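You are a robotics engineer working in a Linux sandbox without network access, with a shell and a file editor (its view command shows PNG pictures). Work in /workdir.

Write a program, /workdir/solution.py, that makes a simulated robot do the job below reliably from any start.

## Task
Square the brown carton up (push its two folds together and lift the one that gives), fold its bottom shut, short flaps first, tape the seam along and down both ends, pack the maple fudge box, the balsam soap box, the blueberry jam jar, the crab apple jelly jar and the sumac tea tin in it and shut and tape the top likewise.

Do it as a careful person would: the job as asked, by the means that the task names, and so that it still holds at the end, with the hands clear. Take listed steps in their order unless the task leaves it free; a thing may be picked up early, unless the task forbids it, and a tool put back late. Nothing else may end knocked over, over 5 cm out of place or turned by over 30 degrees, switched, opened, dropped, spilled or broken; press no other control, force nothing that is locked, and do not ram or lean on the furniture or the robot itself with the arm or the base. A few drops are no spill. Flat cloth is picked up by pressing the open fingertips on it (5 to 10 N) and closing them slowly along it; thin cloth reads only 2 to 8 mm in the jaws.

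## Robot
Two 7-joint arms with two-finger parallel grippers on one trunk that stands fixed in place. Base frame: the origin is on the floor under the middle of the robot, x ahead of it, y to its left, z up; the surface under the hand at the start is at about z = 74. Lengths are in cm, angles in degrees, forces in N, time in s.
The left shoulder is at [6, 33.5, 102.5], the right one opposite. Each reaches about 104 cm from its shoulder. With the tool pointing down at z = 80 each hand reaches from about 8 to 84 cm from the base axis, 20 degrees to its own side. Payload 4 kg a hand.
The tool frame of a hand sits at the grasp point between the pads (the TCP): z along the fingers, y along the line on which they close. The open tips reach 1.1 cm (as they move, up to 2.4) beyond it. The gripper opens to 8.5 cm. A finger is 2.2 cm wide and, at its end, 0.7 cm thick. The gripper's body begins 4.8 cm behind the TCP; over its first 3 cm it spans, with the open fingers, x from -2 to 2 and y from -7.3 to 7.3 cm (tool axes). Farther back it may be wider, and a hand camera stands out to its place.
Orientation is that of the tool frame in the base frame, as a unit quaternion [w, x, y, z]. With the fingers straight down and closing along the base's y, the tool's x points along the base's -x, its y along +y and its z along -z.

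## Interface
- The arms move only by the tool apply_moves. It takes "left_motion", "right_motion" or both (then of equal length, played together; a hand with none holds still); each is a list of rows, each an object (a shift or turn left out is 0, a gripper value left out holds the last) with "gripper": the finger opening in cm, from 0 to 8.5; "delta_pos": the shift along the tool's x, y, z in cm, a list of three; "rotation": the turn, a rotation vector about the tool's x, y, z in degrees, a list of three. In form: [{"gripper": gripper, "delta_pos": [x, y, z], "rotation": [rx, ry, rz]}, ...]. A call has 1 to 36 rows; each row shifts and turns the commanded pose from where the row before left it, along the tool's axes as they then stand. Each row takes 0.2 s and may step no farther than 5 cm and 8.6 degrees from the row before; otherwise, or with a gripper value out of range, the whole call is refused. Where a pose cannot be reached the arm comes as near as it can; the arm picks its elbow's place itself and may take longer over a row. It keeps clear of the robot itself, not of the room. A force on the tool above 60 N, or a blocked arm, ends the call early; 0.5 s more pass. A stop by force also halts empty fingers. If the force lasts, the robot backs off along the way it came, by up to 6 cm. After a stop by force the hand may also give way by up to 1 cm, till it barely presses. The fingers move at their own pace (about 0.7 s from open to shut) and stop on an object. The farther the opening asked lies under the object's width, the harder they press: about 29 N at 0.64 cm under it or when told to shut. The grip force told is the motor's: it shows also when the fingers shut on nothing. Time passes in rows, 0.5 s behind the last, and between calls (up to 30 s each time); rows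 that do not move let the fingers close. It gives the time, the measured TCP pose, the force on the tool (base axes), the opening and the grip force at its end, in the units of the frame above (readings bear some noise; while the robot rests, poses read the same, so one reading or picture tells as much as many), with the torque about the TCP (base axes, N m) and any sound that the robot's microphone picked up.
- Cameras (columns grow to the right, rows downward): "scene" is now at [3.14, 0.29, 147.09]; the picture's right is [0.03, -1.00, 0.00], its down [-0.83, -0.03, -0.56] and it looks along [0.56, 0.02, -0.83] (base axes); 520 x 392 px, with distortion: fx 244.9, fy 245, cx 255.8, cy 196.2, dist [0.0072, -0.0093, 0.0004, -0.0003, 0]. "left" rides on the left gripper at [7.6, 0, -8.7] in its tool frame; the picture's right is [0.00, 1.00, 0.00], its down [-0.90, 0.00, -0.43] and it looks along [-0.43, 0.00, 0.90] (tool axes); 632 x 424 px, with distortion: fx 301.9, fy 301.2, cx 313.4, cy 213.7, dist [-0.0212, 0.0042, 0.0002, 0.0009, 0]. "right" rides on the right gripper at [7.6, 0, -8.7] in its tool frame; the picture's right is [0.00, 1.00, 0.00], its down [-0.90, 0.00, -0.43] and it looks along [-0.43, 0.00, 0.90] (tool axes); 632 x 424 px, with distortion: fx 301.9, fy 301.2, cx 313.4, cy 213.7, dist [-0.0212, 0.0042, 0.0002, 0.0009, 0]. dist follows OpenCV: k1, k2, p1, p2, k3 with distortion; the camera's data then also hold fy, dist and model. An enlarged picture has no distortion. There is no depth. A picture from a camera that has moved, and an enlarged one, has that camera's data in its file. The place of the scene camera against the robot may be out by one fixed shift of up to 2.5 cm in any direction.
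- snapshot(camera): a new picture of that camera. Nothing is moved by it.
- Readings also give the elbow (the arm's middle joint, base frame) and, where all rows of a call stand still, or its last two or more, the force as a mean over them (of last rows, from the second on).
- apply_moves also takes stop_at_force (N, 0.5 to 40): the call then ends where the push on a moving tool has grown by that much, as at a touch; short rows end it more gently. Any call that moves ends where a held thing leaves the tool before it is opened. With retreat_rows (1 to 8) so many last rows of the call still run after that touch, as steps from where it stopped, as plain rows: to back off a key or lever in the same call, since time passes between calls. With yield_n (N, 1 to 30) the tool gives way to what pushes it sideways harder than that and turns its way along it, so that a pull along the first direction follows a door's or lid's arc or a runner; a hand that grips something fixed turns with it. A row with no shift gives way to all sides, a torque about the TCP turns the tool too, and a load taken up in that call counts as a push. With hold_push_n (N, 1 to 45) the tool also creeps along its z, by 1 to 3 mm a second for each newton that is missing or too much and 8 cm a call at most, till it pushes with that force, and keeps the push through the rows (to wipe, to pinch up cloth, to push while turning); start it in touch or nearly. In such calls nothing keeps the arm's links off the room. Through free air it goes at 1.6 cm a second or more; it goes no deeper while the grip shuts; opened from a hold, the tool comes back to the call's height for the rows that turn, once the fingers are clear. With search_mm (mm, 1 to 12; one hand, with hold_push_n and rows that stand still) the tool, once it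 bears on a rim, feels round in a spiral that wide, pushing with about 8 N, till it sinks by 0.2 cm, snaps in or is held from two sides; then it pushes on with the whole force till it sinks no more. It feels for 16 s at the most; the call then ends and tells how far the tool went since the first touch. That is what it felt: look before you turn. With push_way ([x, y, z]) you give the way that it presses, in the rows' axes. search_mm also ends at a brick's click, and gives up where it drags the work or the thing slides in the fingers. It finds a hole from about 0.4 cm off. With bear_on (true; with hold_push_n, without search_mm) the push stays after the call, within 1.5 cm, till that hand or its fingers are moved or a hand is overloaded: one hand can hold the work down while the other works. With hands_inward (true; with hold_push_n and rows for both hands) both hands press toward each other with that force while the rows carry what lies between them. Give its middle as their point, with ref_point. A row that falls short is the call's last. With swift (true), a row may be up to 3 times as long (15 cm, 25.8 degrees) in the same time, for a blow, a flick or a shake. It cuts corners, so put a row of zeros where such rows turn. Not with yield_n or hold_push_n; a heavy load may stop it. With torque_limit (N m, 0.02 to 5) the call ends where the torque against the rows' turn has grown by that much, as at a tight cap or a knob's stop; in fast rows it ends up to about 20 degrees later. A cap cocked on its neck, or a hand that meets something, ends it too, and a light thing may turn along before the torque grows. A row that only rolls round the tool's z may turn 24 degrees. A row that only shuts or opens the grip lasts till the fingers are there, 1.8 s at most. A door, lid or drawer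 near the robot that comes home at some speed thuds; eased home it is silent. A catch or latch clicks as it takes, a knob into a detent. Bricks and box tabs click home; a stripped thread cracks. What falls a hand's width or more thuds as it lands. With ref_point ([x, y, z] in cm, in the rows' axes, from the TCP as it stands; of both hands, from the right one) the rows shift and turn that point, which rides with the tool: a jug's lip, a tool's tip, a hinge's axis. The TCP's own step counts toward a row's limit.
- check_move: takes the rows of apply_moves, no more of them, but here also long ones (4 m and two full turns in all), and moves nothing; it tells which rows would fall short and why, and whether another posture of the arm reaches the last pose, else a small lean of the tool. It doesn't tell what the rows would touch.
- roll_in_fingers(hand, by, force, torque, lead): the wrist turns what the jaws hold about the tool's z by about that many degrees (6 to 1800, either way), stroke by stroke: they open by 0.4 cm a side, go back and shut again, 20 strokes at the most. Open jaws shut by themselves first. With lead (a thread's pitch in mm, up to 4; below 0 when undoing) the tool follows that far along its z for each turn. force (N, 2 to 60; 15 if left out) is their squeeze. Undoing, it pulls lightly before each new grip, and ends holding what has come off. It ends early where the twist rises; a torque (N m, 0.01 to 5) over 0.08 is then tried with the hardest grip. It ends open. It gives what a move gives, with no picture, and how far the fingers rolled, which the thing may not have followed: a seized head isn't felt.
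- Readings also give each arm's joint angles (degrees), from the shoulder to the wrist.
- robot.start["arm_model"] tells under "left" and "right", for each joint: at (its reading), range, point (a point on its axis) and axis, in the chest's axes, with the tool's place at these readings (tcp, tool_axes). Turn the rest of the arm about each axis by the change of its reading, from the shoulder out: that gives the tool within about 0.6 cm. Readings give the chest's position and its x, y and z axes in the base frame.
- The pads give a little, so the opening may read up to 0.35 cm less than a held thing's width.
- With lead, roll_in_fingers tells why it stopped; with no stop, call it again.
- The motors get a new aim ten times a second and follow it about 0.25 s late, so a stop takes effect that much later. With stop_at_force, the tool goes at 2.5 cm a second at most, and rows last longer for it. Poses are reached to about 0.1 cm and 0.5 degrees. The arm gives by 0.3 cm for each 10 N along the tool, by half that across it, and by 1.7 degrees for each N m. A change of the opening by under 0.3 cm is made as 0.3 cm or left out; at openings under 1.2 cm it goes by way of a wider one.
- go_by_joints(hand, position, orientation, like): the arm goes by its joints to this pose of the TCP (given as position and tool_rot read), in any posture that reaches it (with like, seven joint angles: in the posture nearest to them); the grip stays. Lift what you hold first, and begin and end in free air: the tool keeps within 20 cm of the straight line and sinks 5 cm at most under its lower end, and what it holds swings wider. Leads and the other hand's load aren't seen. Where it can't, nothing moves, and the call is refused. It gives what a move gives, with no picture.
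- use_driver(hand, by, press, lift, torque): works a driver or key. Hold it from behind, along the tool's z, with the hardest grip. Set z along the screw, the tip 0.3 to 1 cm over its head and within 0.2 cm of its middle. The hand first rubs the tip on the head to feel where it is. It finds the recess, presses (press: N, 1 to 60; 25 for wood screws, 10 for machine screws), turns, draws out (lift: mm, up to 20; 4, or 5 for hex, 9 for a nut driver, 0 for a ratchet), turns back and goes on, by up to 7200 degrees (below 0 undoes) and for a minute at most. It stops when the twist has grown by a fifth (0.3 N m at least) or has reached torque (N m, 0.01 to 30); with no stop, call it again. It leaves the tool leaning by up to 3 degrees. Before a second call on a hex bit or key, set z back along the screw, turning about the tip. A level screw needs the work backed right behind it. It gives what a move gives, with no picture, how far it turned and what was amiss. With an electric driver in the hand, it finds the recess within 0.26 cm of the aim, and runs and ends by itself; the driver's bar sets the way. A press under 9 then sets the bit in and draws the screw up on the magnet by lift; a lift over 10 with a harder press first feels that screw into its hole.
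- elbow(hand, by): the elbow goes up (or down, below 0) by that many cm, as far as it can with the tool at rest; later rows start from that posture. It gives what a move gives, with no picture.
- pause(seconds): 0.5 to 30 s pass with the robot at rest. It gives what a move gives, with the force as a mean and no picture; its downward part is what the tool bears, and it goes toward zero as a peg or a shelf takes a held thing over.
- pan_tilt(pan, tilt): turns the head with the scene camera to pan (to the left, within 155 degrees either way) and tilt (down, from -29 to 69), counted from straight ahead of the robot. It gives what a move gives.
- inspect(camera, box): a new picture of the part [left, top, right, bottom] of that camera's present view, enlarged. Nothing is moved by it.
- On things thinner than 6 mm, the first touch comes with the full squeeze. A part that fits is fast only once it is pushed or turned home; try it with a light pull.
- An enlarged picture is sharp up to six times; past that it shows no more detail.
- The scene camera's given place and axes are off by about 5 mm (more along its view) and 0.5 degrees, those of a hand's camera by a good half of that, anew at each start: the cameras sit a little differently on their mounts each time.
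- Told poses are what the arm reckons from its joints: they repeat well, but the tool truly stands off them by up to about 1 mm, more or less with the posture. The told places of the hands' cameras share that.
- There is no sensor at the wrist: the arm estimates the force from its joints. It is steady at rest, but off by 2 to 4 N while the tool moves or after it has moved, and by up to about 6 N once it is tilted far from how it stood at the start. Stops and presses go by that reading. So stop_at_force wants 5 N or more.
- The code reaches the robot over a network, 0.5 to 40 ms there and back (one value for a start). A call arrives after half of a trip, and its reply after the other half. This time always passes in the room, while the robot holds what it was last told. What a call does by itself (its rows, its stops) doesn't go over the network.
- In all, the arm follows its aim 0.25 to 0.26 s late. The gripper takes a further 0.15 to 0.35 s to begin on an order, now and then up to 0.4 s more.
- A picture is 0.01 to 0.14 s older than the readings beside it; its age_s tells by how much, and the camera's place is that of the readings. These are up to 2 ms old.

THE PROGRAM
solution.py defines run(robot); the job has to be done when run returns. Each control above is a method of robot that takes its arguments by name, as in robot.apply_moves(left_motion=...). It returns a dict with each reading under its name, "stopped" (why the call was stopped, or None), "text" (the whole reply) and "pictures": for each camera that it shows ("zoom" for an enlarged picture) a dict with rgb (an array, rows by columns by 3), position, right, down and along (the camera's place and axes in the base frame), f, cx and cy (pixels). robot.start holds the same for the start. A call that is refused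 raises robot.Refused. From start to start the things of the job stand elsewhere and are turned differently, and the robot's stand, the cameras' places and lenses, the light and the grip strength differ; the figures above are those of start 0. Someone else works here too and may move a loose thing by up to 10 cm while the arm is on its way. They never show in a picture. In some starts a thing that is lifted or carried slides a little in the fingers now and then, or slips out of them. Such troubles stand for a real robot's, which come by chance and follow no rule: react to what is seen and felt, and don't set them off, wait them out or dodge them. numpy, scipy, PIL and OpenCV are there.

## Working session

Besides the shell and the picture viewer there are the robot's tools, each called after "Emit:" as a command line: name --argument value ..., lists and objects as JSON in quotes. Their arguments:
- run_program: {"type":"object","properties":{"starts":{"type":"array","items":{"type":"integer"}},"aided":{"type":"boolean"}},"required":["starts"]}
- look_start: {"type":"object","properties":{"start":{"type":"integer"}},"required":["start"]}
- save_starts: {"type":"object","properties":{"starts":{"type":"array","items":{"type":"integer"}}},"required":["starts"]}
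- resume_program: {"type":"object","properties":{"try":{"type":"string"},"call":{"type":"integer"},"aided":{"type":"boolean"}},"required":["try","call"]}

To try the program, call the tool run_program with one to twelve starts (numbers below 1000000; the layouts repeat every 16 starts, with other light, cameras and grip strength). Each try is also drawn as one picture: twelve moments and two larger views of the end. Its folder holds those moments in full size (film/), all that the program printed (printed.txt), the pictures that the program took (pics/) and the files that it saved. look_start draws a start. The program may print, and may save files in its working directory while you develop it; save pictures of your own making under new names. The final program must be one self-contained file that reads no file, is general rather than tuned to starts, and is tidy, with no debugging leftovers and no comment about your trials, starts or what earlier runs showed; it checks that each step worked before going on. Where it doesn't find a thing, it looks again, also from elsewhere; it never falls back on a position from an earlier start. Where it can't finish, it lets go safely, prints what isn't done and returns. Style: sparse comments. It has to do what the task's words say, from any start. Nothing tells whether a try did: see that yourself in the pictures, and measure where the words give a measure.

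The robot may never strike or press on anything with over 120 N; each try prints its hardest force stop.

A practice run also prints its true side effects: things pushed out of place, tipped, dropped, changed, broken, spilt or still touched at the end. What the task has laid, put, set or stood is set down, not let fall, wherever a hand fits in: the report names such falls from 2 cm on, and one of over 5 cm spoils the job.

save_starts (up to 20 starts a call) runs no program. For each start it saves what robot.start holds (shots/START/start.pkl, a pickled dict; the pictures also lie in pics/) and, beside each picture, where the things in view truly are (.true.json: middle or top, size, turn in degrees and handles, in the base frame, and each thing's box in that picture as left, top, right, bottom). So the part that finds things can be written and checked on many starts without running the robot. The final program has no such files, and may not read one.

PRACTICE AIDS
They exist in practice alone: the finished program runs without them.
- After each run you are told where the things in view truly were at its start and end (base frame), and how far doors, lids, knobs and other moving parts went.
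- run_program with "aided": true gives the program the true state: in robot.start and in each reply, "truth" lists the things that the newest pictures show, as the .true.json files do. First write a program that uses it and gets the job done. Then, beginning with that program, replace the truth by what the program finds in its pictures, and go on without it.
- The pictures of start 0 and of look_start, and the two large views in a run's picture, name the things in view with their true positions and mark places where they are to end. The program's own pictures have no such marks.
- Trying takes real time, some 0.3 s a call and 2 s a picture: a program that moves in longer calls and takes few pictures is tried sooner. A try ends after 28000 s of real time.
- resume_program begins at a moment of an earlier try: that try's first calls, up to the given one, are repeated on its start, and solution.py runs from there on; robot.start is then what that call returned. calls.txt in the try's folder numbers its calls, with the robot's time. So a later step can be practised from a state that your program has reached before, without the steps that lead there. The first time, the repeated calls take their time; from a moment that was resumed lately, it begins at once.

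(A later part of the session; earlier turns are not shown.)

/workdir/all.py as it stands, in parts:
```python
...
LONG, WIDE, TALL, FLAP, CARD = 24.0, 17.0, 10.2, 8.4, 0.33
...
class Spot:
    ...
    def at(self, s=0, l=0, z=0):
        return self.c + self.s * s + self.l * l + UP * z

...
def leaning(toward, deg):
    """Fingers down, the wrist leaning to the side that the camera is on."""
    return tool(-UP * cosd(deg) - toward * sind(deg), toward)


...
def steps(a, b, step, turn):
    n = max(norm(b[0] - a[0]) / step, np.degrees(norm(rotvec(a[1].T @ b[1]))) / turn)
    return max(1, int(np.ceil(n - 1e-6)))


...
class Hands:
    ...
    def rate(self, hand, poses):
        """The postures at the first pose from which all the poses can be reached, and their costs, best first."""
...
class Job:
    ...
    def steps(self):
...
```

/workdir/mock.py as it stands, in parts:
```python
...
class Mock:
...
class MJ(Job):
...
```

```bash
cd /workdir && cat src/d_job.py
```

```text
def outside(p, spot, half_s, half_l):
    """The level distance of points from a rectangle, below zero inside it."""
    out = np.abs(spot.local(p)[..., :2]) - [half_s, half_l]
    return norm(np.maximum(out, 0)) + np.minimum(out.max(axis=-1), 0)


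def from_good(p, name, spot):
    length, width, _ = GOODS[name]
    if length == width:
        return norm(spot.local(p)[..., :2]) - width / 2
    return outside(p, spot, length / 2, width / 2)


def flap_axes(out, angle):
    """Along a flap of the wall that faces out, and its outer normal, when folded in by the angle."""
    return UP * cosd(angle) - out * sind(angle), out * cosd(angle) + UP * sind(angle)


class Job:
    def __init__(self, robot):
        self.hands = Hands(robot)
        self.eyes = Eyes(robot, self.hands)
        self.packed = []

    def expect(self, holds, trouble):
        if not holds:
            raise Trouble(trouble)

    def block(self, spot, half_s, half_l, top):
        self.hands.blocks['carton'] = at_height(spot.c, TABLE), rot(UP, spot.yaw), A([half_s, half_l, top - TABLE])

    def best(self, options):
        """Of options that map hands to paths, the one that the arms follow with the least strain."""
        costs = [sum(self.hands.cost(h, option[h]) for h in HANDS if h in option) + option.get('cost', 0)
                 for option in options]
        self.expect(np.isfinite(min(costs, default=np.inf)), 'the work is out of reach')
        return options[int(np.argmin(costs))]

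    # The table

    def survey(self):
        for hand in HANDS:
            self.hands.park(hand)
        self.edge, self.leaflet, self.flat, self.gun, self.goods = self.eyes.survey()
        foot = np.inf
        if self.leaflet:
            axes = rot(UP, self.leaflet.yaw) @ rot(Y, 36)
            self.hands.blocks['leaflet'] = self.leaflet.c + axes[:, 2] * 16.4, axes, A([0.5, 21, 16.4])
            line = A([self.leaflet.at(l=l) for l in range(-21, 22)])
            foot = min(line[(line[:, 1] > -18) & (line[:, 1] < 6), 0], default=np.inf)
        # The tape gun's whole way is in reach only along this line of places.
        x = np.clip(max(min(48, foot - 18.5), self.edge + 15.5), 41, 51)
        self.work = Spot([x, -10 - 1.2 * (x - 46), TABLE], 19 - 2.1 * (x - 46))

    def tube_spot(self):
        """Where the squared tube will lie: its bottom wall slides to the right while it opens."""
        slide = np.clip(self.flat.at(l=8.5)[1] + 20, 0, 16)
        return Spot(self.flat.at(l=8.5 - slide), self.flat.yaw)

    def room_left(self, p):
        """How far points lie from all that the carton and the low fingers will sweep."""
        tube, work, ahead = self.tube_spot(), self.work, Spot(self.work.c, 0)
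        gaps = [outside(p, Spot(self.flat.at(l=22), self.flat.yaw), 6.5, 3.5),
                norm((p - tube.at(-12, 13))[..., :2]) - 9, norm((p - work.c)[..., :2]) - 17,
                outside(p, ahead, 18, HALF_LONG + 1.5), outside(p, Spot(ahead.at(2.5, 19.5), 0), 3, 4.5),
                outside(p, work, HALF_LONG, HALF_WIDE) - 7]
        gaps += [outside(p, tube.toward(ahead, t), 15, HALF_LONG + 1.5) for t in np.linspace(0, 1, 5)]
        return np.min(gaps, axis=0)

    def in_the_way(self, name):
        length, width, _ = GOODS[name]
        spot = self.goods[name]
        rim = [spot.at(s * length / 2, l * width / 2) for s in (-1, 1) for l in (-1, 1)]
        return self.room_left(A(rim)).min() if length > width else self.room_left(spot.c) - width / 2

    def free_place(self, name):
        length = GOODS[name][0]
        p = A([[x, y, TABLE] for x in np.arange(self.edge + 7, 72) for y in range(-5, 50)])
        gaps = [self.room_left(p) - 1.5 - 0.6 * length, outside(p, self.flat, 13.5, 20.5) - 2 - 0.6 * length,
                self.eyes.on_table(p) - 2.5 - 0.6 * length, norm(p[:, :2] - [6, 33.5]) - 22]
        gaps += [from_good(p, other, spot) - 4.5 - length / 2 for other, spot in self.goods.items() if other != name]
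        if self.leaflet:
            gaps.append(outside(p, Spot(self.leaflet.at(10), self.leaflet.yaw), 10, 21) - 9)
        room = np.min(gaps, axis=0)
        self.expect(room.max() > -1.5, 'no free place for the ' + name)
        return p[np.argmin(norm(p - self.goods[name].c) + 30 * np.maximum(0, 0.5 - room))]

    def make_room(self):
        for _ in range(10):
            name = min(self.goods, key=self.in_the_way)
            if self.in_the_way(name) < 0:
                self.set_aside(name)
                continue
            self.hands.park('left')
            self.goods.update(self.eyes.goods(self.goods))
            if min(map(self.in_the_way, self.goods)) > -0.7:
                return
        raise Trouble('the goods stay in the way')

    # The goods

    def grasp_height(self, name):
        return 3.4 if GOODS[name][2] > 5 else 2.65

    def grasps(self, name, lean):
        """Poses to take a good in, each with a cost for want of room round the fingers."""
        length, width, _ = GOODS[name]
        spot, half = self.goods[name], width / 2 + 1
        for turn in (0, 180) if length > width else range(0, 360, 30):
            p, R = at_height(spot.c, TABLE + self.grasp_height(name)), leaning(frame(spot.yaw + turn)[0], lean)
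            low = p + A([[x, side * y, z] for side in (-1, 1) for x, y, z in (
                (-1.1, half + 1, 1.5), (1.1, half + 1, 1.5), (-1.9, half + 3, -2.2), (1.9, half + 3, -2.2))]) @ R.T
            room = [np.maximum(from_good(low, other, at), low[:, 2] - TABLE - GOODS[other][2]).min()
                    for other, at in self.goods.items() if other != name]
            balls = A([p + UP * h + HAND_BALLS[:, :3] @ R.T for h in (0, 8)])
            for centre, axes, size in self.hands.blocks.values():
                room.append((norm(np.maximum(np.abs((balls - centre) @ axes) - size, 0)) - HAND_BALLS[:, 3]).min())
            yield (p, R), 3 * max(0, 1.5 - min(room, default=9)) ** 2

    def pick(self, name, lean, onward):
        """Takes a good. onward gives the ways on from a grasp; the one chosen is returned, or None after a miss."""
        hands, width = self.hands, GOODS[name][1]
        for _ in range(4):
            spot = self.goods[name]
            grasps = sorted(self.grasps(name, lean), key=lambda grasp: grasp[1] + 0.1 * grasp[0][1][0, 0])
            options = [{'left': [shifted(pose, UP * 17), pose] + way, 'cost': cost, 'way': k}
                       for pose, cost in grasps[:6] for k, way in enumerate(onward(pose))]
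            plan = self.best(options)
            hands.travel('left', plan['left'], gap=8.5)
            found = self.goods[name] = self.eyes.good(name, spot)
            if found.near(spot, 3, 15):
                break
        else:
            return None
        pose = at_height(found.c, plan['left'][1][0][2]), rot(UP, found.yaw - spot.yaw) @ plan['left'][1][1]
        hands.go(left=shifted(pose, UP * 8), grip={'left': width + 2})
        if hands.move(left=pose, step=1.5, stop_at_force=12):
            hands.grip(left=width - 0.35)
            if hands.squeeze('left') > 5 and abs(hands.gap('left') - width) < 0.5:
                return onward(pose)[plan['way']]
        hands.grip(left=width + 2)
        hands.go(left=shifted(hands.aim['left'], UP * 10))
        return None

    def place(self, name, way):
        """Carries a good along the way and sets it down at its end. False if it was lost or got stuck."""
        hands, width = self.hands, GOODS[name][1]
        carried = hands.move(left=way[:-3], laden=True)
        if carried:
            hands.move(left=way[-3:-1] + [shifted(way[-1], -UP * 0.3)], step=1, stop_at_force=7, laden=True)
        held = hands.squeeze('left') > 5
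        down = carried and held and hands.pose('left')[0][2] < way[-1][0][2] + 1.6
        if down or not held:
            hands.grip(left=width + 1)
        back = [pose for pose in way[-2::-1][:3] if pose[0][2] > hands.aim['left'][0][2] + 1]
        if back and carried:
            hands.go(left=back, step=2)
        return down

    def set_aside(self, name):
        def onward(pose):
            end = at_height(self.free_place(name), pose[0][2]), pose[1]
            return [[shifted(pose, UP * 8.5), shifted(end, UP * 8.5), shifted(end, UP * 3), shifted(end, UP * 2),
                     shifted(end, UP * 1), end]]

        way = self.pick(name, 0, onward)
        if way and self.place(name, way):
            self.hands.go(left=shifted(way[-1], UP * 11))
            self.goods[name] = Spot(at_height(way[-1][0], TABLE), self.goods[name].yaw)
        else:
            self.hands.park('left')
            self.goods.update(self.eyes.goods(self.goods))

    def pack(self):
        """The boxes go to the ends, where the short flaps dip in, and the tall things across the middle."""
        # Place along and across the seam, the camera's side, and the lean that keeps the hand between the flaps.
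        slots = ((-7.25, 0, 0, 12), (7.75, 0, 180, 12), (1.0, 0, 180, 0), (-1.0, -5.4, 90, 22), (-1.0, 5.4, -90, 22))
        for name, (s, l, side, lean) in zip(GOODS, slots):
            for _ in range(4):
                box = self.box = self.eyes.carton(self.box, 'open')
                self.block(box, HALF_LONG, HALF_WIDE, ON_BOTTOM + FLAP)
                inward = frame(box.yaw + side)[0]
                floor = TABLE + CARD + (0.4 if abs(s) > 3 else 0)
                end = at_height(box.at(s, l), floor + self.grasp_height(name)), leaning(inward, lean)
                over = shifted(end, inward * (lean > 0) + UP * (ON_BOTTOM + FLAP + 2 - floor))

                def onward(pose):
                    return [[(at_height(pose[0], over[0][2]), pose[1]), over, shifted(over, -UP * 3.5),
                             shifted(end, UP * (ON_BOTTOM + FLAP - 3.5 - floor)), end]]

                way = self.pick(name, lean, onward)
                if way and self.place(name, way):
                    self.packed.append(self.goods.pop(name) and name)
                    self.hands.park('left')
                    break
                self.hands.park('left')
                self.goods.update(self.eyes.goods(self.goods))
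            else:
                raise Trouble('the %s is not packed' % name)

    # Squaring the carton up

    def square(self):
        hands, gap = self.hands, 5.0

        def edge(p, out, lean):
            R = leaning(out, lean)
            return p - R[:, 2] * tip_reach(gap) + R[:, 0] * 1.1, R

        def fingers(angle, push, rise=0.0):
            """The fingertips' inner edges lie in the two folds, pushed together by a little more than fits."""
            flat, tube = self.flat, self.tube_spot()
            bottom = Spot(flat.at(l=8.5), flat.yaw).toward(tube, 1 - cosd(angle))
            lean = np.interp(angle, [50, 90], [9, 20])
            left = bottom.at(0, 12 - push + np.interp(angle, [50, 90], [0, 0.4]), 0.42 + 2.2 * (sind(lean) - sind(9)))
            right = bottom.at(0, -12 - WIDE * cosd(angle) + push, 0.38 + WIDE * sind(angle) + rise)
            return {'left': edge(left, flat.l, lean), 'right': edge(right, -flat.l, np.interp(angle, [0, 60], [15, 20]))}

        def through(*stages):
            return {h: [stage[h] for stage in stages] for h in HANDS}

        def above(by):
            return {h: shifted(pose, UP * by) for h, pose in fingers(2, -1).items()}

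        for _ in range(4):
            plan = through(above(22), above(0), fingers(45, 0), fingers(90, 0))
            for hand in HANDS:
                hands.travel(hand, plan[hand], gap=8.5)
            before, self.flat = self.flat, self.eyes.flat(self.flat)
            if self.flat.near(before, 3, 6):
                break
        hands.go(**above(2.5), grip={h: gap for h in HANDS})
        hands.go(**above(0), step=0.8)
        free = {h: hands.force(h) for h in HANDS}

        def pushing():
            return sum(SIDE[h] * (hands.force(h) - free[h]) @ self.flat.l for h in HANDS) / 2

        hands.go(**through(fingers(2, 0.3), fingers(2, 0.3, 1.5), fingers(2, 0.9, 1.5)), step=0.35)
        preload = [8, 15, 30, 60, 90], [0.9, 0.75, 0.4, 0.2, 0.15]
        hands.go(**through(*(fingers(a, np.interp(a, *preload)) for a in range(10, 36, 5))), step=0.7)
        self.expect(1 < pushing() < 17, 'the carton does not open')
        hands.go(**through(*(fingers(a, np.interp(a, *preload)) for a in range(40, 91, 5))), step=1.2)
        self.tube = Spot(at_height(self.tube_spot().c, TABLE + HALF_WIDE), self.flat.yaw)

    def lock(self):
        """Folds the left short flap of the bottom in, which keeps the tube square, while the right hand holds it."""
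        hands, tube = self.hands, self.tube
        top = tube.c[2] + HALF_WIDE
        self.block(tube, TALL / 2 + FLAP, HALF_LONG, top)

        def on_top(l, side, height, gap):
            return touching(tube.at(0, l, HALF_WIDE + height), UP, leaning(side * tube.l, 20), gap)

        def press(hand, l, gap, newtons):
            hands.go(**{hand: [on_top(l, SIDE[hand], 2.5, gap), on_top(l, SIDE[hand], 0.3, gap)]}, step=2,
                     grip={hand: gap})
            height = hands.bear(hand, newtons) - on_top(l, SIDE[hand], 0, gap)[0][2]
            self.expect(abs(height) < 1, 'the carton is not squared')

        hands.go(right=shifted(hands.aim['right'], -UP * 0.5), step=0.3)
        corner = hands.aim['right'][0][2]
        hands.move(right=hands.aim['right'], rest=5, hold_push_n=14, bear_on=True)
        hands.settle('right')
        self.expect(hands.pose('right')[0][2] > corner - 1.5, 'the carton slipped from the right hand')
        p, R = hands.aim['left']
        hands.go(left=[(p + tube.l * 2, R), (p + tube.l * 4 + UP * 19, R)], step=2.5)
        press('left', 10, 5, 10)
        p, R = hands.pose('right')
        hands.go(right=(p - R[:, 2] * 3, R), step=1)
        hands.settle('right')
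        press('right', -1, 7, 17)
        hands.lift_off('left')
        hands.go(left=on_top(19, 1, 5, 5), grip={'left': 0})

        def finger(angle, heading):
            along = -tube.s * cosd(angle) - tube.l * sind(angle)
            n = tube.l * cosd(angle) - tube.s * sind(angle)
            w, pitch = np.interp(angle, [0, 120], heading), np.interp(angle, [0, 30, 90], [48, 45, 28])
            level = tube.s * sind(w) - tube.l * cosd(w)
            R = tool(level * cosd(pitch) - UP * sind(pitch), np.cross(level, UP))
            return touching(tube.at(-4.7, LONG / 2, -3.6) + along * 6.3 + n * CARD, n, R, 0)

        options = []
        for heading, last, cost in (((25, 60), 125, 0), ((10, 45), 112, 0.5), ((0, 35), 105, 1)):
            fold = [finger(a, heading) for a in np.linspace(-12, last, 14)]
            near = shifted(fold[0], tube.l * 3 + UP * 4)
            options.append({'left': [shifted(near, tube.l * 2 + tube.s * 4 + UP * 13), near] + fold, 'cost': cost})
        path = self.best(options)['left']
        hands.travel('left', path)
        hands.go(left=path[1:], step=2, rest=3)
        hands.go(left=path[-2::-1], step=3)
< truncated lines 295-316 >
...t)

        def tilt(angle):
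            return np.interp(abs(angle), [0, 60, 120, 180], [30, 0, 0, -30])

        work = self.work.c
        come = [stage(start.c, start.yaw, 0, 55, lift, apart) for lift, apart in ((10, 4), (0, 2.5), (0, -0.55))]
        carry = [stage(start.c, start.yaw, 0, 55, 1.5)]
        carry += [stage(start.c + (work - start.c) * t, start.yaw + (yaw - start.yaw) * t, 0, 55 - 25 * t, 1.5)
                  for t in np.linspace(0, 1, 6)[1:]]
        carry += [stage(work, yaw, a, tilt(a), 1.5) for a in np.linspace(0, roll, abs(roll) // 10 + 1)[1:]]
        carry += [stage(work, yaw + (end_yaw - yaw) * t, roll, tilt(roll), 1.5) for t in (0.33, 0.67, 1)]
        leave = [stage(work, end_yaw, roll, tilt(roll), lift, apart)
                 for lift, apart in ((-0.05, -0.55), (0, 2), (4, 6))]
        return {'yaw': end_yaw, **{h: [pose[h] for pose in come + carry + leave] for h in HANDS}}

    def tumble(self, options):
        hands, plan = self.hands, self.best(options)

        def part(a, b):
            return {h: plan[h][a:b] for h in HANDS}

        for hand in HANDS:
            hands.travel(hand, plan[hand], gap=6)
        hands.go(**part(1, 2), step=2.5)
        free = {h: hands.force(h) for h in HANDS}
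        hands.go(**part(2, 3), step=0.6, rest=1)
        across = unit(plan['left'][2][0] - plan['right'][2][0])
        self.expect(all(SIDE[h] * (hands.force(h) - free[h]) @ across > 4 for h in HANDS), 'the hands missed the carton')
        hands.go(**part(3, -3), step=2, turn=5, laden=True)
        hands.go(**part(-3, -2), step=0.5, rest=1, laden=True)
        hands.go(**part(-2, -1), step=0.6, grip={h: 6 for h in HANDS})
        hands.go(**part(-1, None))
        return plan['yaw']

    def stand_up(self):
        size = HALF_LONG, TALL / 2 + FLAP, HALF_WIDE, HALF_WIDE
        yaw = self.tumble([self.tumble_plan(self.tube, size, 1.5, 90, yaw, yaw) for yaw in (0, -10)])
        self.box = Spot(at_height(self.work.c, ON_FLAPS), yaw + 90)
        self.block(self.box, HALF_LONG, HALF_WIDE, ON_FLAPS + FLAP)

    def turn_over(self):
        self.box = self.eyes.carton(self.box, 'shut')
        size = HALF_WIDE, HALF_LONG, TALL / 2 + FLAP + 0.1, TALL / 2 + CARD / 2
        options = [{**self.tumble_plan(self.box, size, -2, roll, min(5, self.work.yaw), yaw), 'cost': cost}
                   for roll in (180, -180) for yaw, cost in ((self.work.yaw, 0), (5, 2))]
        self.box = Spot(at_height(self.work.c, ON_BOTTOM), self.tumble(options))
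        self.block(self.box, HALF_LONG, HALF_WIDE, ON_BOTTOM + FLAP)
        for hand in HANDS:
            self.hands.park(hand)
        self.box = self.eyes.carton(self.box, 'open')
        if not self.box.near(self.work, 1.2, 2.5):
            self.take_by_flap(lambda box: [])
            self.let_flap_go()
            self.hands.park('right')

    # Folding the flaps

    def take_by_flap(self, after):
        """The right hand pinches a long flap and draws the carton to its working place."""
        hands, box = self.hands, self.box
        goal = Spot(at_height(self.work.c, box.c[2]), self.work.yaw)
        if box.near(goal, 1.2, 2.5):
            goal = box
        options = []
        for side in (1, -1):
            spots = [box.toward(goal, t) for t in np.linspace(0, 1, 9)]
            drag = [(spot.at(0, -8.67, 4.9), leaning(side * spot.s, 0)) for spot in spots]
            options.append({'right': [shifted(drag[0], UP * 7.5)] + drag + [shifted(drag[-1], UP * 7)] + after(goal)})
        path = self.best(options)['right']
        hands.travel('right', path, gap=6)
        self.expect(hands.move(right=path[1], step=1.5, stop_at_force=8), 'the right hand came down on the flap')
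        hands.grip(right=0)
        self.expect(0.15 < hands.gap('right') < 0.8, 'the right hand missed the flap')
        hands.go(right=path[2:10], step=2, turn=5, laden=True)
        self.box = goal
        self.block(goal, HALF_LONG, HALF_WIDE, goal.c[2] + FLAP)

    def let_flap_go(self):
        self.hands.grip(right=2.5)
        self.hands.go(right=shifted(self.hands.aim['right'], UP * 7), step=2.5)

    def shut(self, state):
        """Short flaps first. Ends with the left hand holding both long flaps down at the near end."""
        hands = self.hands

        def on_edge(box, angle, lift=0.0):
            """Pressing on the flap's edge folds it without pushing the light carton away."""
            along, n = flap_axes(-box.l, angle)
            R, reach = leaning(-box.l, 25), FLAP - np.interp(angle, [15, 45], [0.35, 0.1])
            if angle <= 55:
                return box.at(3, -8.67, lift) + along * reach - R[:, 2] * tip_reach(6), R
            return touching(box.at(3, -8.67, lift) + along * 6.8 + n * CARD / 2, n, R, 6)

        def right_flap(box):
            return [on_edge(box, 0, 2.5)] + [on_edge(box, a) for a in (0, 25, 50, 70, 90)]

        for hand in HANDS:
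            hands.park(hand)
        self.box = self.eyes.carton(self.box, state)
        self.take_by_flap(right_flap)
        box = self.box = self.eyes.carton(self.box, state, held=True)

        def short_flap(end):
            R, poses = leaning(-box.s, 0), []
            for angle in np.linspace(-12, 131 if self.packed else 137, 11):
                along, n = flap_axes(end * box.s, angle)
                poses.append(touching(box.at(end * LONG / 2, 2.2, -0.4) + along * 6.8 + n * CARD, n, R, 0))
            high = box.c[2] + FLAP + 4
            return [(at_height(poses[0][0], high), R)] + poses + [(at_height(poses[-1][0], high), R)]

        def on_tips(lift):
            return touching(box.at(0, 4.5, lift - 0.3), UP, leaning(box.l, 0), 8.5)

        def astride(angle, lift=0.0):
            along, n = flap_axes(box.l, angle)
            p = box.at(-8.5, 8.67 - 3.5, lift) + along * np.interp(angle, [30, 90], [6.8, 5.17]) + n * CARD / 2
            return touching(p, UP, leaning(-box.s, 30), 7)

        far, near = short_flap(1), short_flap(-1)
        passing = (box.at(0, 4.5, FLAP + 4), far[0][1])
        left_flap = [astride(-12, 4.5)] + [astride(a) for a in range(-12, 91, 6)]
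        hands.travel('left', far + near + [on_tips(12), on_tips(0), on_tips(12)] + left_flap
                     + self.aside(box, astride(90)), gap=0)
        hands.go(left=far[1:-1], step=2, rest=2)
        hands.go(left=[far[-1], passing, near[0]])
        hands.go(left=near[1:-1], step=2, rest=2)
        hands.go(left=[near[-1], on_tips(12)])
        hands.go(left=on_tips(5), grip={'left': 8.5}, rest=3)
        hands.go(left=on_tips(0), step=1.2)

        self.let_flap_go()
        hands.go(right=on_edge(box, 0, 2.5), grip={'right': 6})
        hands.go(right=[on_edge(box, a) for a in range(0, 51, 5)], step=0.7)
        hands.go(left=[on_tips(12), left_flap[0]], grip={'left': 7})
        hands.go(right=[on_edge(box, a) for a in range(60, 91, 10)], step=1)
        level = hands.bear('right', 18) - on_edge(box, 90)[0][2]
        self.expect(abs(level) < 0.8, 'the right long flap is not down')
        hands.go(left=left_flap[1:], step=1.2)
        level = hands.bear('left', 20) - astride(90)[0][2]
        self.expect(abs(level) < 0.8, 'the left long flap is not down')
        hands.lift_off('right')
        hands.go(right=shifted(hands.aim['right'], UP * 5 - box.l * 8))
        self.block(box, HALF_LONG, HALF_WIDE, box.c[2] + 0.3)

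    def aside(self, box, pose):
        """From astride the seam to the left long flap, out of the tape gun's way."""
        press = touching(box.at(0, 6.8, CARD / 2), UP, leaning(box.l, 40), 5)
        return [shifted(pose, UP * 4), shifted(pose, UP * 5 + box.l * 12 - box.s * 2),
                shifted(press, UP * 4 + box.l * 5), shifted(press, UP * 0.4)]

    # Taping

    def gun_pose(self, origin, axes):
        return origin + axes @ GUN_GRASP, axes @ leaning(X, 0)

    def roller_at(self, p, n, way, pitch):
        """The roller touches p on a face with the normal n and rolls along way; pitch 0 is nose straight in."""
        axes = np.column_stack([-n, -way, np.cross(n, way)]) @ rot(UP, -pitch)
        return self.gun_pose(p + n * 1.2 - axes @ GUN_ROLLER, axes)

    def raising(self, gun, turn, end):
        """The grip cannot bear the gun lying flat, so it is tipped up with its nose on the table."""
        ring = A([[cosd(a), sind(a), 0] for a in range(0, 360, 15)])
        hull = np.vstack([GUN_ROLLER + 1.2 * ring - 2.5 * UP, GUN_HUB + 5.35 * ring - 2.5 * UP,
                          [[5, -2.4, -2.8], [5, 3.2, -2.8], [21.5, -3.6, -2.8], [22.5, -2, -2.8]]])
        start, poses = gun.at(GUN_GRASP[0]), []
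        for t in np.linspace(0, 1, 9):
            axes = rot(UP, gun.yaw + turn * t) @ rot([1, 0.5, 0], 62 * t)
            origin = start + (end - start) * t - axes @ GUN_GRASP
            poses.append(self.gun_pose(at_height(origin, TABLE - (hull @ axes.T)[:, 2].min()), axes))
        return poses

    def gun_ways(self, gun, box):
        """Ways to take the gun up to the far end of the seam, to lay the tape and to come back."""
        top = box.at(z=CARD / 2)
        far, near, s = top + box.s * HALF_LONG, top - box.s * HALF_LONG, box.s
        ready = self.roller_at(far + s * 1.8 + UP * 2, s, UP, -82)
        seam = [self.roller_at(far - s - UP * 6.5, s, UP, -80), self.roller_at(far, UP, -s, -35),
                self.roller_at(near, UP, -s, -52), self.roller_at(near - s * 1.6 - UP * 6.5, -s, -UP, 38),
                self.roller_at(near - s * 4 + UP * 5, -s, -UP, 50)]
        for turn in (-30, -50, -70):
            for back in (0, 10):
                grasp = gun.at(GUN_GRASP[0])
                end = A([min(grasp[0], 48) - back * 0.5, np.clip(grasp[1], -60, -50), 0])
                tip = self.raising(gun, turn - gun.yaw + 5, end)
                hang = shifted(tip[-1], UP * 5)
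                beside = self.roller_at(top - box.l * 17 - s * 2 + UP * 2, UP, -s, 0)
                beside = beside[0], rot(UP, -25) @ beside[1]
                there, home = [hang, beside, ready], [beside, hang]
                yield {'right': [shifted(tip[0], UP * 20)] + tip + there + seam + home + tip[::-1],
                       'tip': tip, 'there': there, 'home': home}

    def take_gun(self):
        hands = self.hands
        for _ in range(4):
            before = self.gun
            hands.travel('right', self.best(list(self.gun_ways(before, self.box)))['right'], gap=6.5)
            self.gun = self.eyes.gun(before)
            if self.gun.near(before, 3, 10):
                break
        plan = min(self.gun_ways(self.gun, self.box),
                   key=lambda way: hands.arm['right'].follow(way['right'], hands.joints('right')[None])[0])
        hands.go(right=shifted(plan['tip'][0], UP * 6))
        hands.go(right=plan['tip'][0], step=1.5, rest=1)
        hands.grip(right=0)
        self.expect(1.7 < hands.gap('right') < 2.6, 'the right hand missed the tape gun')
        hands.go(right=plan['tip'][1:], step=2, laden=True)
        hands.go(right=plan['there'], step=3, laden=True)
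        self.eyes.gun_in_hand()
        return plan

    def feel_wall(self, pose_at, sign):
        """Brings the roller to a wall in small steps; tells how far in from its expected place the wall was felt."""
        hands, across = self.hands, self.box.l
        free = hands.torque('right') @ across
        for depth in np.arange(-1.0, 1.9, 0.3):
            hands.go(right=pose_at(depth), laden=True)
            grown = sign * (hands.torque('right') @ across - free)
            if grown > 0.35:
                return depth - min(grown - 0.35, 0.3)
        raise Trouble('the roller does not find the wall')

    def tape(self):
        hands, box = self.hands, self.box
        plan = self.take_gun()
        s, top = box.s, box.at(z=CARD / 2)
        far, near = top + s * HALF_LONG, top - s * HALF_LONG

        def roll(poses, step=0.8, **how):
            hands.go(right=poses, step=step, turn=4, laden=True, **how)

        def on_far(depth, below=6.3, pitch=-80):
            return self.roller_at(far - s * depth - UP * below, s, UP, pitch)

        def on_top(along, pitch, depth=0.55):
            return self.roller_at(top + s * along - UP * depth, UP, -s, pitch)

        def on_near(depth, below=1.5, pitch=38):
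            return self.roller_at(near + s * depth - UP * below, -s, -UP, pitch)

        roll(on_far(-1.6), step=2)
        wall = self.feel_wall(on_far, -1)
        hands.heard = ''
        roll([on_far(wall + 1), on_far(wall + 1, 0, -72)], step=0.5)
        self.expect('rip' in hands.heard, 'the tape does not take')
        corner = far - s * (wall - 0.1)
        roll([self.roller_at(corner - n * np.interp(a, [0, 90], [1.1, 0.55]), n, way, -72 + a * 0.41)
              for a in range(15, 91, 15) for way, n in [flap_axes(s, a)]])
        roll(on_top(3, -35))
        aside = self.aside(box, hands.pose('left'))
        hands.lift_off('left', 4)
        hands.go(left=aside[1:], grip={'left': 5})
        hands.bear('left', 22)
        end = -HALF_LONG - wall + 0.1
        roll([on_top(-5, -45), on_top(end, -52), on_top(end - 1, -52, 0.4),
              on_near(-wall - 1.6, -0.6), on_near(-wall - 1.5)])
        wall = self.feel_wall(lambda depth: on_near(depth - wall), 1) - wall
        hands.heard = ''
        roll([on_near(wall + 0.4), on_near(wall + 0.4, 6.4)], step=0.5)
        self.expect('rip' in hands.heard, 'the tape does not take at the near end')
        hands.heard = ''
        roll([on_near(wall - 2, 6.2, 50), on_near(wall - 3, -5, 50)], step=1.5)
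        hands.go(right=plan['home'][0], step=3, laden=True)
        self.expect('snap' in hands.heard, 'the tape is not cut')
        hands.lift_off('left', 4)
        hands.go(left=shifted(hands.aim['left'], box.l * 8 + UP * 4))
        hands.go(right=plan['home'][1:], step=3, laden=True)
        hands.go(right=plan['tip'][::-1], step=2, laden=True)
        hands.grip(right=5)
        hands.go(right=shifted(plan['tip'][0], UP * 14), step=2.5)
        for hand in HANDS:
            hands.park(hand)

    def steps(self):
        return [('finding the things', self.survey), ('making room', self.make_room),
                ('squaring the carton up', self.square), ('folding the first short flap', self.lock),
                ('standing the carton up', self.stand_up), ('shutting the bottom', lambda: self.shut('locked')),
                ('taping the bottom', self.tape), ('turning the carton over', self.turn_over),
                ('packing', self.pack), ('shutting the top', lambda: self.shut('open')),
                ('taping the top', self.tape)]


def run(robot):
    job = Job(robot)
    steps = job.steps()
    for i, (name, step) in enumerate(steps):
        try:
            step()
        except (Trouble, robot.Refused) as trouble:
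            print('Stopped while %s: %s.' % (name, trouble))
            print('Not done: %s.' % ', '.join(name for name, _ in steps[i:]))
            return
    print('The carton is packed and taped.')
```

```bash
cd /workdir && cat mock.py
```

```text
import sys,time,copy,vis0
src=''.join(open('src/'+f).read() for f in ('a_kin.py','b_hands.py','d_job.py'))
exec(compile(src,'all.py','exec')); open('all.py','w').write(src)
EDGE=[32,18,34,17,22,32,30,22,19,19,33,23,21,18,19,28]
FOOT={0:(85,-20,0),2:(85,-10,0),5:(78,-15,0),6:(73,-15,0),10:(83,-25,0),15:(77,-10,0)}
import json,os
LAY=json.load(open('layouts.json')) if os.path.exists('layouts.json') else {}
class Refused(Exception): pass
class Mock:
    Refused=Refused
    def __init__(s,k):
        s.k=k; s.start=vis0.start(k); s.arm={h:Arm(s.start,h) for h in HANDS}
        s.q={h:np.radians([s.start[h+'_joint angles']]) for h in HANDS}
        s.cmd={h:tuple(x[0] for x in s.arm[h].forward(s.q[h])[:2]) for h in HANDS}
        s.gap={h:8.5 for h in HANDS}; s.calls=0; s.rows=0; s.swings=0; s.log={}; s.stage=''; s.job=None
    def reply(s,**kw):
        r={'stopped':None,'heard':'rip snap',**kw}
        for h in HANDS:
            x,y,z,w=Rot.from_matrix(s.cmd[h][1]).as_quat()
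            r.update({h+'_position':s.cmd[h][0].tolist(),h+'_tool_rot':[w,x,y,z],h+'_force':[0,0,0],h+'_torque':[0,0,0],h+'_finger_gap':s.gap[h]+0.2,h+'_grip_force':20,h+'_joint angles':np.degrees(s.q[h][0]).tolist()})
        s.calls+=1
        return r
    def note(s,key,v):
        d=s.log.setdefault(s.stage,{}); d[key]=min(d.get(key,99),v)
    def watch(s):
        H=s.job.hands; B={h:H.balls(h,s.q[h])[0] for h in HANDS}
        s.note('arms',(norm(B['left'][:,None]-B['right'])-BALL_RADII-BALL_RADII[:,None]).min())
        for h in HANDS:
            b=B[h]
            s.note('post',min((np.hypot(norm(b[:-2,:2]-f),np.maximum(b[:-2,2]-t,0))-r-BALL_RADII[:-2]).min() for f,t,r in POSTS))
            s.note('low',(b[5:,2]-BALL_RADII[5:]).min()-74)
            s.note('-strain',-s.arm[h].strain(s.q[h])[0])
            if 'leaflet' in H.blocks:
                c,ax,hf=H.blocks['leaflet']; s.note('leaf',(norm(np.maximum(np.abs((b-c)@ax)-hf,0))-BALL_RADII).min())
    def apply_moves(s,left_motion=None,right_motion=None,**kw):
        M={h:m for h,m in (('left',left_motion),('right',right_motion)) if m}
        n=len(next(iter(M.values()))); assert n<=36
        for i in range(n):
            for h,m in M.items():
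                r=m[i]; p,R=s.cmd[h]
                assert norm(A(r['delta_pos']))<=5 and norm(A(r['rotation']))<=8.6
                s.cmd[h]=p+R@r['delta_pos'],R@Rot.from_rotvec(np.radians(r['rotation'])).as_matrix()
                s.gap[h]=r.get('gripper',s.gap[h])
                s.q[h],ok=s.arm[h].solve(s.cmd[h],s.q[h],12)
                if not ok[0]:
                    print('   SHORT',s.stage,h,s.cmd[h][0].round(1),s.cmd[h][1][:,2].round(2),np.degrees(s.q[h][0]).round())
                    return s.reply(**{h+' hand out of reach':1})
            s.rows+=1
            if i%2==0 or i==n-1: s.watch()
        return s.reply()
    def go_by_joints(s,hand,position,orientation,like):
        w,x,y,z=orientation; s.cmd[hand]=A(position),Rot.from_quat([x,y,z,w]).as_matrix()
        s.q[hand],ok=s.arm[hand].solve(s.cmd[hand],np.radians([like]),20); assert ok[0]
        s.swings+=1
        return s.reply()
class Eyes:
    def __init__(s,robot,hands): s.k=robot.k; s.T=vis0.truth(s.k); s.T.update(LAY.get(str(s.k),{}))
    def survey(s):
        T=s.T; c=T['brown carton']; y0=c['yaw']+90
        front=Spot(at_height(c['centre'],TABLE),y0); flat=Spot(front.at(l=-8.5),y0)
        if 'red tape gun' in T: g=Spot(at_height(T['red tape gun']['centre'],GUN_LEVEL),T['red tape gun']['yaw'])
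        else: g=Spot(at_height(front.c+[3,-42,0],GUN_LEVEL),y0+5)
        gun=Spot(g.at(-8.9,-1.67),g.yaw)
        if 'carton leaflet' in T: L=Spot(at_height(T['carton leaflet']['centre'],TABLE),T['carton leaflet']['yaw']+90); L=Spot(L.at(-9.65),L.yaw)
        else: L=Spot([*FOOT[s.k][:2],TABLE],0)
        return EDGE[s.k],L,flat,gun,{n:Spot(at_height(T[n]['centre'],TABLE),T[n]['yaw']) for n in GOODS}
    def on_table(s,p): return np.minimum(p[:,0]-EDGE[s.k],max(38,max(s.T[n]['centre'][1] for n in GOODS)+8)-p[:,1])
    def goods(s,g): return g
    def good(s,n,p): return p
    def flat(s,p): return p
    def gun(s,p): return p
    def carton(s,p,state,held=False): return p
    def gun_in_hand(s): pass
class MJ(Job):
    def expect(s,ok,t):
        if 'reach' in t or 'free place' in t: Job.expect(s,ok,t)
    def feel_wall(s,pose_at,sign): s.hands.go(right=pose_at(0)); return 0
    def set_aside(s,n):
        a=s.goods[n].c; Job.set_aside(s,n); s.moved.append('%s%s>%s'%(n[:4],a[:2].round().astype(int).tolist(),s.goods[n].c[:2].round().astype(int).tolist()))
if __name__=='__main__':
  for k in map(int,sys.argv[1:]):
    r=Mock(k); j=r.job=MJ(r); j.moved=[]; t0=time.time(); res='ok'
    for name,step in j.steps():
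        r.stage=name
        try: step()
        except Trouble as t: res='FAIL %s: %s'%(name,t); break
    print(k,res,'work',j.work.c[:2].round(1),round(j.work.yaw),'calls',r.calls,'rows',r.rows,'swings',r.swings,'cpu %.0f'%(time.time()-t0),*j.moved)
    lim={'arms':0.5,'post':3,'low':6.5,'-strain':-2,'leaf':2}
    for st,d in r.log.items():
        bad={a:round(float(v),1) for a,v in d.items() if v<lim[a]}
        if bad: print('    ',st,bad)
```

```bash
cd /workdir && sed -n 290,320p src/d_job.py; cat vis0.py; cat dbg.py; cat crop.py; cat mk.sh; time python3 mock.py 7
```

```text
            options.append({'left': [shifted(near, tube.l * 2 + tube.s * 4 + UP * 13), near] + fold, 'cost': cost})
        path = self.best(options)['left']
        hands.travel('left', path)
        hands.go(left=path[1:], step=2, rest=3)
        hands.go(left=path[-2::-1], step=3)
        hands.lift_off('right', 4)

    # Turning the carton over between both hands

    def clamp(self, half, rise, middle, yaw, roll, tilt, apart):
        """Both hands on the walls that face left and right. They rock on their fingertips' edges as they tilt."""
        body, poses = rot(UP, yaw) @ rot(Y, roll), {}
        for hand in HANDS:
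            n = Y * SIDE[hand]
            R = tool(-n * cosd(tilt) - UP * sind(tilt), n * sind(tilt) - UP * cosd(tilt))
            face = n * (half + apart) + UP * rise + np.sign(tilt) * 1.1 * (UP + R[:, 0])
            poses[hand] = middle + body @ (face - R[:, 2] * tip_reach(6)), body @ R
        return poses

    def tumble_plan(self, start, size, rise, roll, yaw, end_yaw):
        """size: half the width between the hands, half the depth, and the reach below and above the middle."""
        half, depth, below, above = size
        corners = A([[s, 0, z] for s in (-depth, depth) for z in (-below, above)])

        def stage(p, yaw, roll, tilt, lift, apart=-0.55):
            height = TABLE + lift - (corners @ rot(Y, roll).T)[:, 2].min()
            return self.clamp(half, rise, at_height(p, height), yaw, roll, tilt, apart)

        def tilt(angle):
            return np.interp(abs(angle), [0, 60, 120, 180], [30, 0, 0, -30])

import json,glob,pickle,numpy as np,cv2
A=np.array
def project(pic,P):
    d=A(P,float)-pic['position']; z=np.maximum(d@pic['along'],1e-3)
    x,y=d@pic['right']/z,d@pic['down']/z
    if 'dist' in pic:
        k1,k2,p1,p2,k3=pic['dist']; r=np.minimum(x*x+y*y,3); k=1+r*(k1+r*(k2+r*k3))
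        x,y=x*k+2*p1*x*y+p2*(r+2*x*x),y*k+p1*(r+2*y*y)+2*p2*x*y
    return np.stack([pic['cx']+pic['f']*x,pic['cy']+pic.get('fy',pic['f'])*y],-1).astype(np.float32)
def truth(k):
    T={}
    for f in glob.glob(f'shots/{k}/pics/*.true.json'):
        d=json.load(open(f))
        for t in (d if isinstance(d,list) else d.get('things',d)): T[t['name']]=t
    return T
def start(k): return pickle.load(open(f'shots/{k}/start.pkl','rb'))


def tru(b, tag='', cam='scene', box=None):
    r = b.robot.inspect(camera=cam, box=box) if box else b.robot.snapshot(camera=cam)
    T = {t['name'].replace('brown carton ', ''): t for t in r.get('truth', [])}
    c = T.get('brown carton', {})
    ab = lambda n: ''.join(w[0] for w in n.split())
    print(tag, 't=%.0f' % r.get('time_s', b.now['time_s']), c.get('centre'), c.get('yaw'), c.get('tilt'),
          ' '.join('%s=%.0f' % (ab(n), t['now']) for n, t in sorted(T.items()) if 'now' in t and 'lap' in n or n == 'left wall' or n == 'right wall' or n == 'back wall'),
          'FL', b.force('left'), 'FR', b.force('right'))
    return T


def st(b, tag=''):
    print(tag, 't=%.0f' % b.now['time_s'], *[(h[0], b.now[h + '_position'], b.now[h + '_force'], b.gap(h), np.round(b.joints(h)).astype(int).tolist()) for h in HANDS],
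          [v for k, v in b.now.items() if 'sound' in k or 'heard' in k] or '')
import sys,glob
from PIL import Image, ImageDraw
# crop.py run pattern cols scale [l t r b]
run,pat,cols,scale=sys.argv[1],sys.argv[2],int(sys.argv[3]),float(sys.argv[4])
box=list(map(int,sys.argv[5:9])) if len(sys.argv)>8 else None
run=sorted(glob.glob('runs/*'))[-1] if run=='last' else sorted(glob.glob(f'runs/{run}*'))[-1]
sl=slice(None)
if '@' in pat:
    pat,s=pat.split('@'); sl=slice(*[int(x) if x else None for x in s.split(':')])
fs=[f for f in sorted(glob.glob(f'{run}/{pat}')) if '/000_' not in f][sl]
ims=[]
for f in fs:
    im=Image.open(f).convert('RGB')
    if box: im=im.crop(box)
    im=im.resize((int(im.width*scale),int(im.height*scale)),Image.LANCZOS)
    ImageDraw.Draw(im).text((3,3),f.split('/')[-1],fill=(255,255,0)); ims.append(im)
w=max(i.width for i in ims);h=max(i.height for i in ims)
M=Image.new('RGB',(w*min(cols,len(ims)),h*((len(ims)+cols-1)//cols)))
for k,i in enumerate(ims): M.paste(i,((k%cols)*w,(k//cols)*h))
M.save('v/m.png'); print(run,len(ims),M.size)
#!/bin/bash
cat lib.py dbg.py "$@" > solution.py; python3 -c "import ast;ast.parse(open('solution.py').read())"
7 FAIL shutting the bottom: the left hand finds no way to its work work [ 48.  -12.4] 15 calls 63 rows 270 swings 23 cpu 2 mapl[49, 8]>[41, 15]
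     squaring the carton up {'low': 6.2}
     folding the first short flap {'low': 6.2}
real	0m2.531s
user	0m2.633s
sys	0m0.100s
```

```bash
cd /workdir && cat > t.py <<'E'
import sys; sys.argv=['x']
exec(open('mock.py').read().split("if __name__")[0])
k=7
r=Mock(k); j=r.job=MJ(r); j.moved=[]
H=j.hands; tr=H.travel
def travel(hand,poses,gap=None):
    if hand=='left' and len(poses)>30:
        print('n',len(poses))
        for n in range(1,len(poses)+1):
            q,c=H.rate(hand,poses[:n]); print(n,poses[n-1][0].round(1),poses[n-1][1][:,2].round(2),len(q),c[:1].round(1), np.degrees(q[:1]).round())
    return tr(hand,poses,gap)
H.travel=travel
for name,step in j.steps():
    r.stage=name
    try: step()
    except Trouble as t: print(name,t); break
E
python3 t.py
```

```text
n 52
1 [ 61.7  -6.5 105.1] [ 0.  0. -1.] 0 [] []
2 [ 61.7  -6.5 101. ] [ 0.  0. -1.] 0 [] []
3 [ 60.1  -6.9 101.5] [ 0.  0. -1.] 0 [] []
4 [ 58.3  -7.4 101.6] [ 0.  0. -1.] 0 [] []
5 [ 56.5  -7.9 101.1] [ 0.  0. -1.] 0 [] []
6 [ 54.9  -8.3 100.1] [ 0.  0. -1.] 0 [] []
7 [53.6 -8.6 98.6] [ 0.  0. -1.] 0 [] []
8 [52.7 -8.9 96.7] [ 0.  0. -1.] 0 [] []
9 [52.5 -8.9 94.8] [ 0.  0. -1.] 0 [] []
10 [52.6 -8.9 93.3] [ 0.  0. -1.] 0 [] []
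11 [53.  -8.8 91.8] [ 0.  0. -1.] 0 [] []
12 [53.8 -8.6 90.5] [ 0.  0. -1.] 0 [] []
13 [ 53.8  -8.6 105.1] [ 0.  0. -1.] 0 [] []
14 [ 33.1 -14.1 105.1] [ 0.  0. -1.] 0 [] []
15 [ 33.1 -14.1 101. ] [ 0.  0. -1.] 0 [] []
16 [ 34.8 -13.6 101.5] [ 0.  0. -1.] 0 [] []
17 [ 36.6 -13.1 101.6] [ 0.  0. -1.] 0 [] []
18 [ 38.4 -12.7 101.1] [ 0.  0. -1.] 0 [] []
19 [ 40.  -12.2 100.1] [ 0.  0. -1.] 0 [] []
20 [ 41.3 -11.9  98.6] [ 0.  0. -1.] 0 [] []
21 [ 42.1 -11.7  96.7] [ 0.  0. -1.] 0 [] []
22 [ 42.4 -11.6  94.8] [ 0.  0. -1.] 0 [] []
23 [ 42.3 -11.6  93.3] [ 0.  0. -1.] 0 [] []
24 [ 41.9 -11.7  91.8] [ 0.  0. -1.] 0 [] []
25 [ 41.1 -11.9  90.5] [ 0.  0. -1.] 0 [] []
26 [ 41.1 -11.9 105.1] [ 0.  0. -1.] 0 [] []
27 [ 46.9  -8.  105.5] [ 0. -0. -1.] 0 [] []
28 [46.9 -8.  93.5] [ 0. -0. -1.] 0 [] []
29 [ 46.9  -8.  105.5] [ 0. -0. -1.] 0 [] []
30 [ 37.3  -8.3 105.7] [ 0.48  0.13 -0.87] 0 [] []
31 [ 37.3  -8.3 101.2] [ 0.48  0.13 -0.87] 0 [] []
32 [ 37.5  -8.9 101.4] [ 0.48  0.13 -0.87] 0 [] []
33 [ 37.6  -9.6 101.4] [ 0.48  0.13 -0.87] 0 [] []
34 [ 37.8 -10.3 101.4] [ 0.48  0.13 -0.87] 0 [] []
35 [ 38.  -11.  101.3] [ 0.48  0.13 -0.87] 0 [] []
36 [ 38.2 -11.7 101.1] [ 0.48  0.13 -0.87] 0 [] []
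37 [ 38.4 -12.3 100.9] [ 0.48  0.13 -0.87] 0 [] []
38 [ 38.5 -12.9 100.6] [ 0.48  0.13 -0.87] 0 [] []
39 [ 38.7 -13.4 100.1] [ 0.48  0.13 -0.87] 0 [] []
40 [ 38.8 -13.8  99.6] [ 0.48  0.13 -0.87] 0 [] []
41 [ 38.9 -14.2  99. ] [ 0.48  0.13 -0.87] 0 [] []
42 [ 38.9 -14.5  98.4] [ 0.48  0.13 -0.87] 0 [] []
43 [ 39.  -14.7  97.8] [ 0.48  0.13 -0.87] 0 [] []
44 [ 39.  -14.9  97.2] [ 0.48  0.13 -0.87] 0 [] []
45 [ 39.1 -14.9  96.5] [ 0.48  0.13 -0.87] 0 [] []
46 [ 39.1 -14.9  95.9] [ 0.48  0.13 -0.87] 0 [] []
47 [ 39.  -14.9  95.4] [ 0.48  0.13 -0.87] 0 [] []
48 [ 39.  -14.8  94.8] [ 0.48  0.13 -0.87] 0 [] []
49 [ 39.  -14.8  98.8] [ 0.48  0.13 -0.87] 0 [] []
50 [34.  -3.7 99.8] [ 0.48  0.13 -0.87] 0 [] []
51 [44.7  0.3 99.1] [ 0.16 -0.62 -0.77] 0 [] []
52 [45.9 -4.6 95.5] [ 0.16 -0.62 -0.77] 0 [] []
shutting the bottom the left hand finds no way to its work
```

```bash
cd /workdir && python3 - <<'E'
import re
s=open('src/d_job.py').read()
s=s.replace("""            R, poses = leaning(-box.s, 0), []
            for angle in np.linspace(-12, 131""","""            R, poses = leaning(-box.s, 10 + 10 * end), []
            for angle in np.linspace(-15, 131""")
s=s.replace("passing = (box.at(0, 4.5, FLAP + 4), far[0][1])","passing = (box.at(0, 4.5, FLAP + 4), leaning(-box.s, 10))")
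open('src/d_job.py','w').write(s)
E
python3 mock.py 7 3 0 1
```

```text
7 ok work [ 48.  -12.4] 15 calls 245 rows 1536 swings 70 cpu 10 mapl[49, 8]>[41, 15]
     squaring the carton up {'low': 6.2}
     folding the first short flap {'low': 6.2}
     shutting the bottom {'arms': -2.0}
     taping the bottom {'arms': -1.7}
     packing {'-strain': -5.7}
     shutting the top {'arms': -2.1}
     taping the top {'arms': -1.7}
3 ok work [ 48.  -12.4] 15 calls 236 rows 1508 swings 70 cpu 10
     squaring the carton up {'low': 6.2}
     folding the first short flap {'low': 6.2}
     shutting the bottom {'arms': -2.0}
     taping the bottom {'arms': -1.7}
     packing {'-strain': -5.8}
     shutting the top {'arms': -2.1}
     taping the top {'arms': -1.7, 'leaf': 1.2}
0 FAIL squaring the carton up: the right hand finds no way to its work work [ 48.  -12.4] 15 calls 29 rows 66 swings 11 cpu 1 suma[41, 0]>[56, 17] blue[52, 8]>[66, 16]
1 FAIL making room: the work is out of reach work [ 48.  -12.4] 15 calls 3 rows 0 swings 3 cpu 0
```

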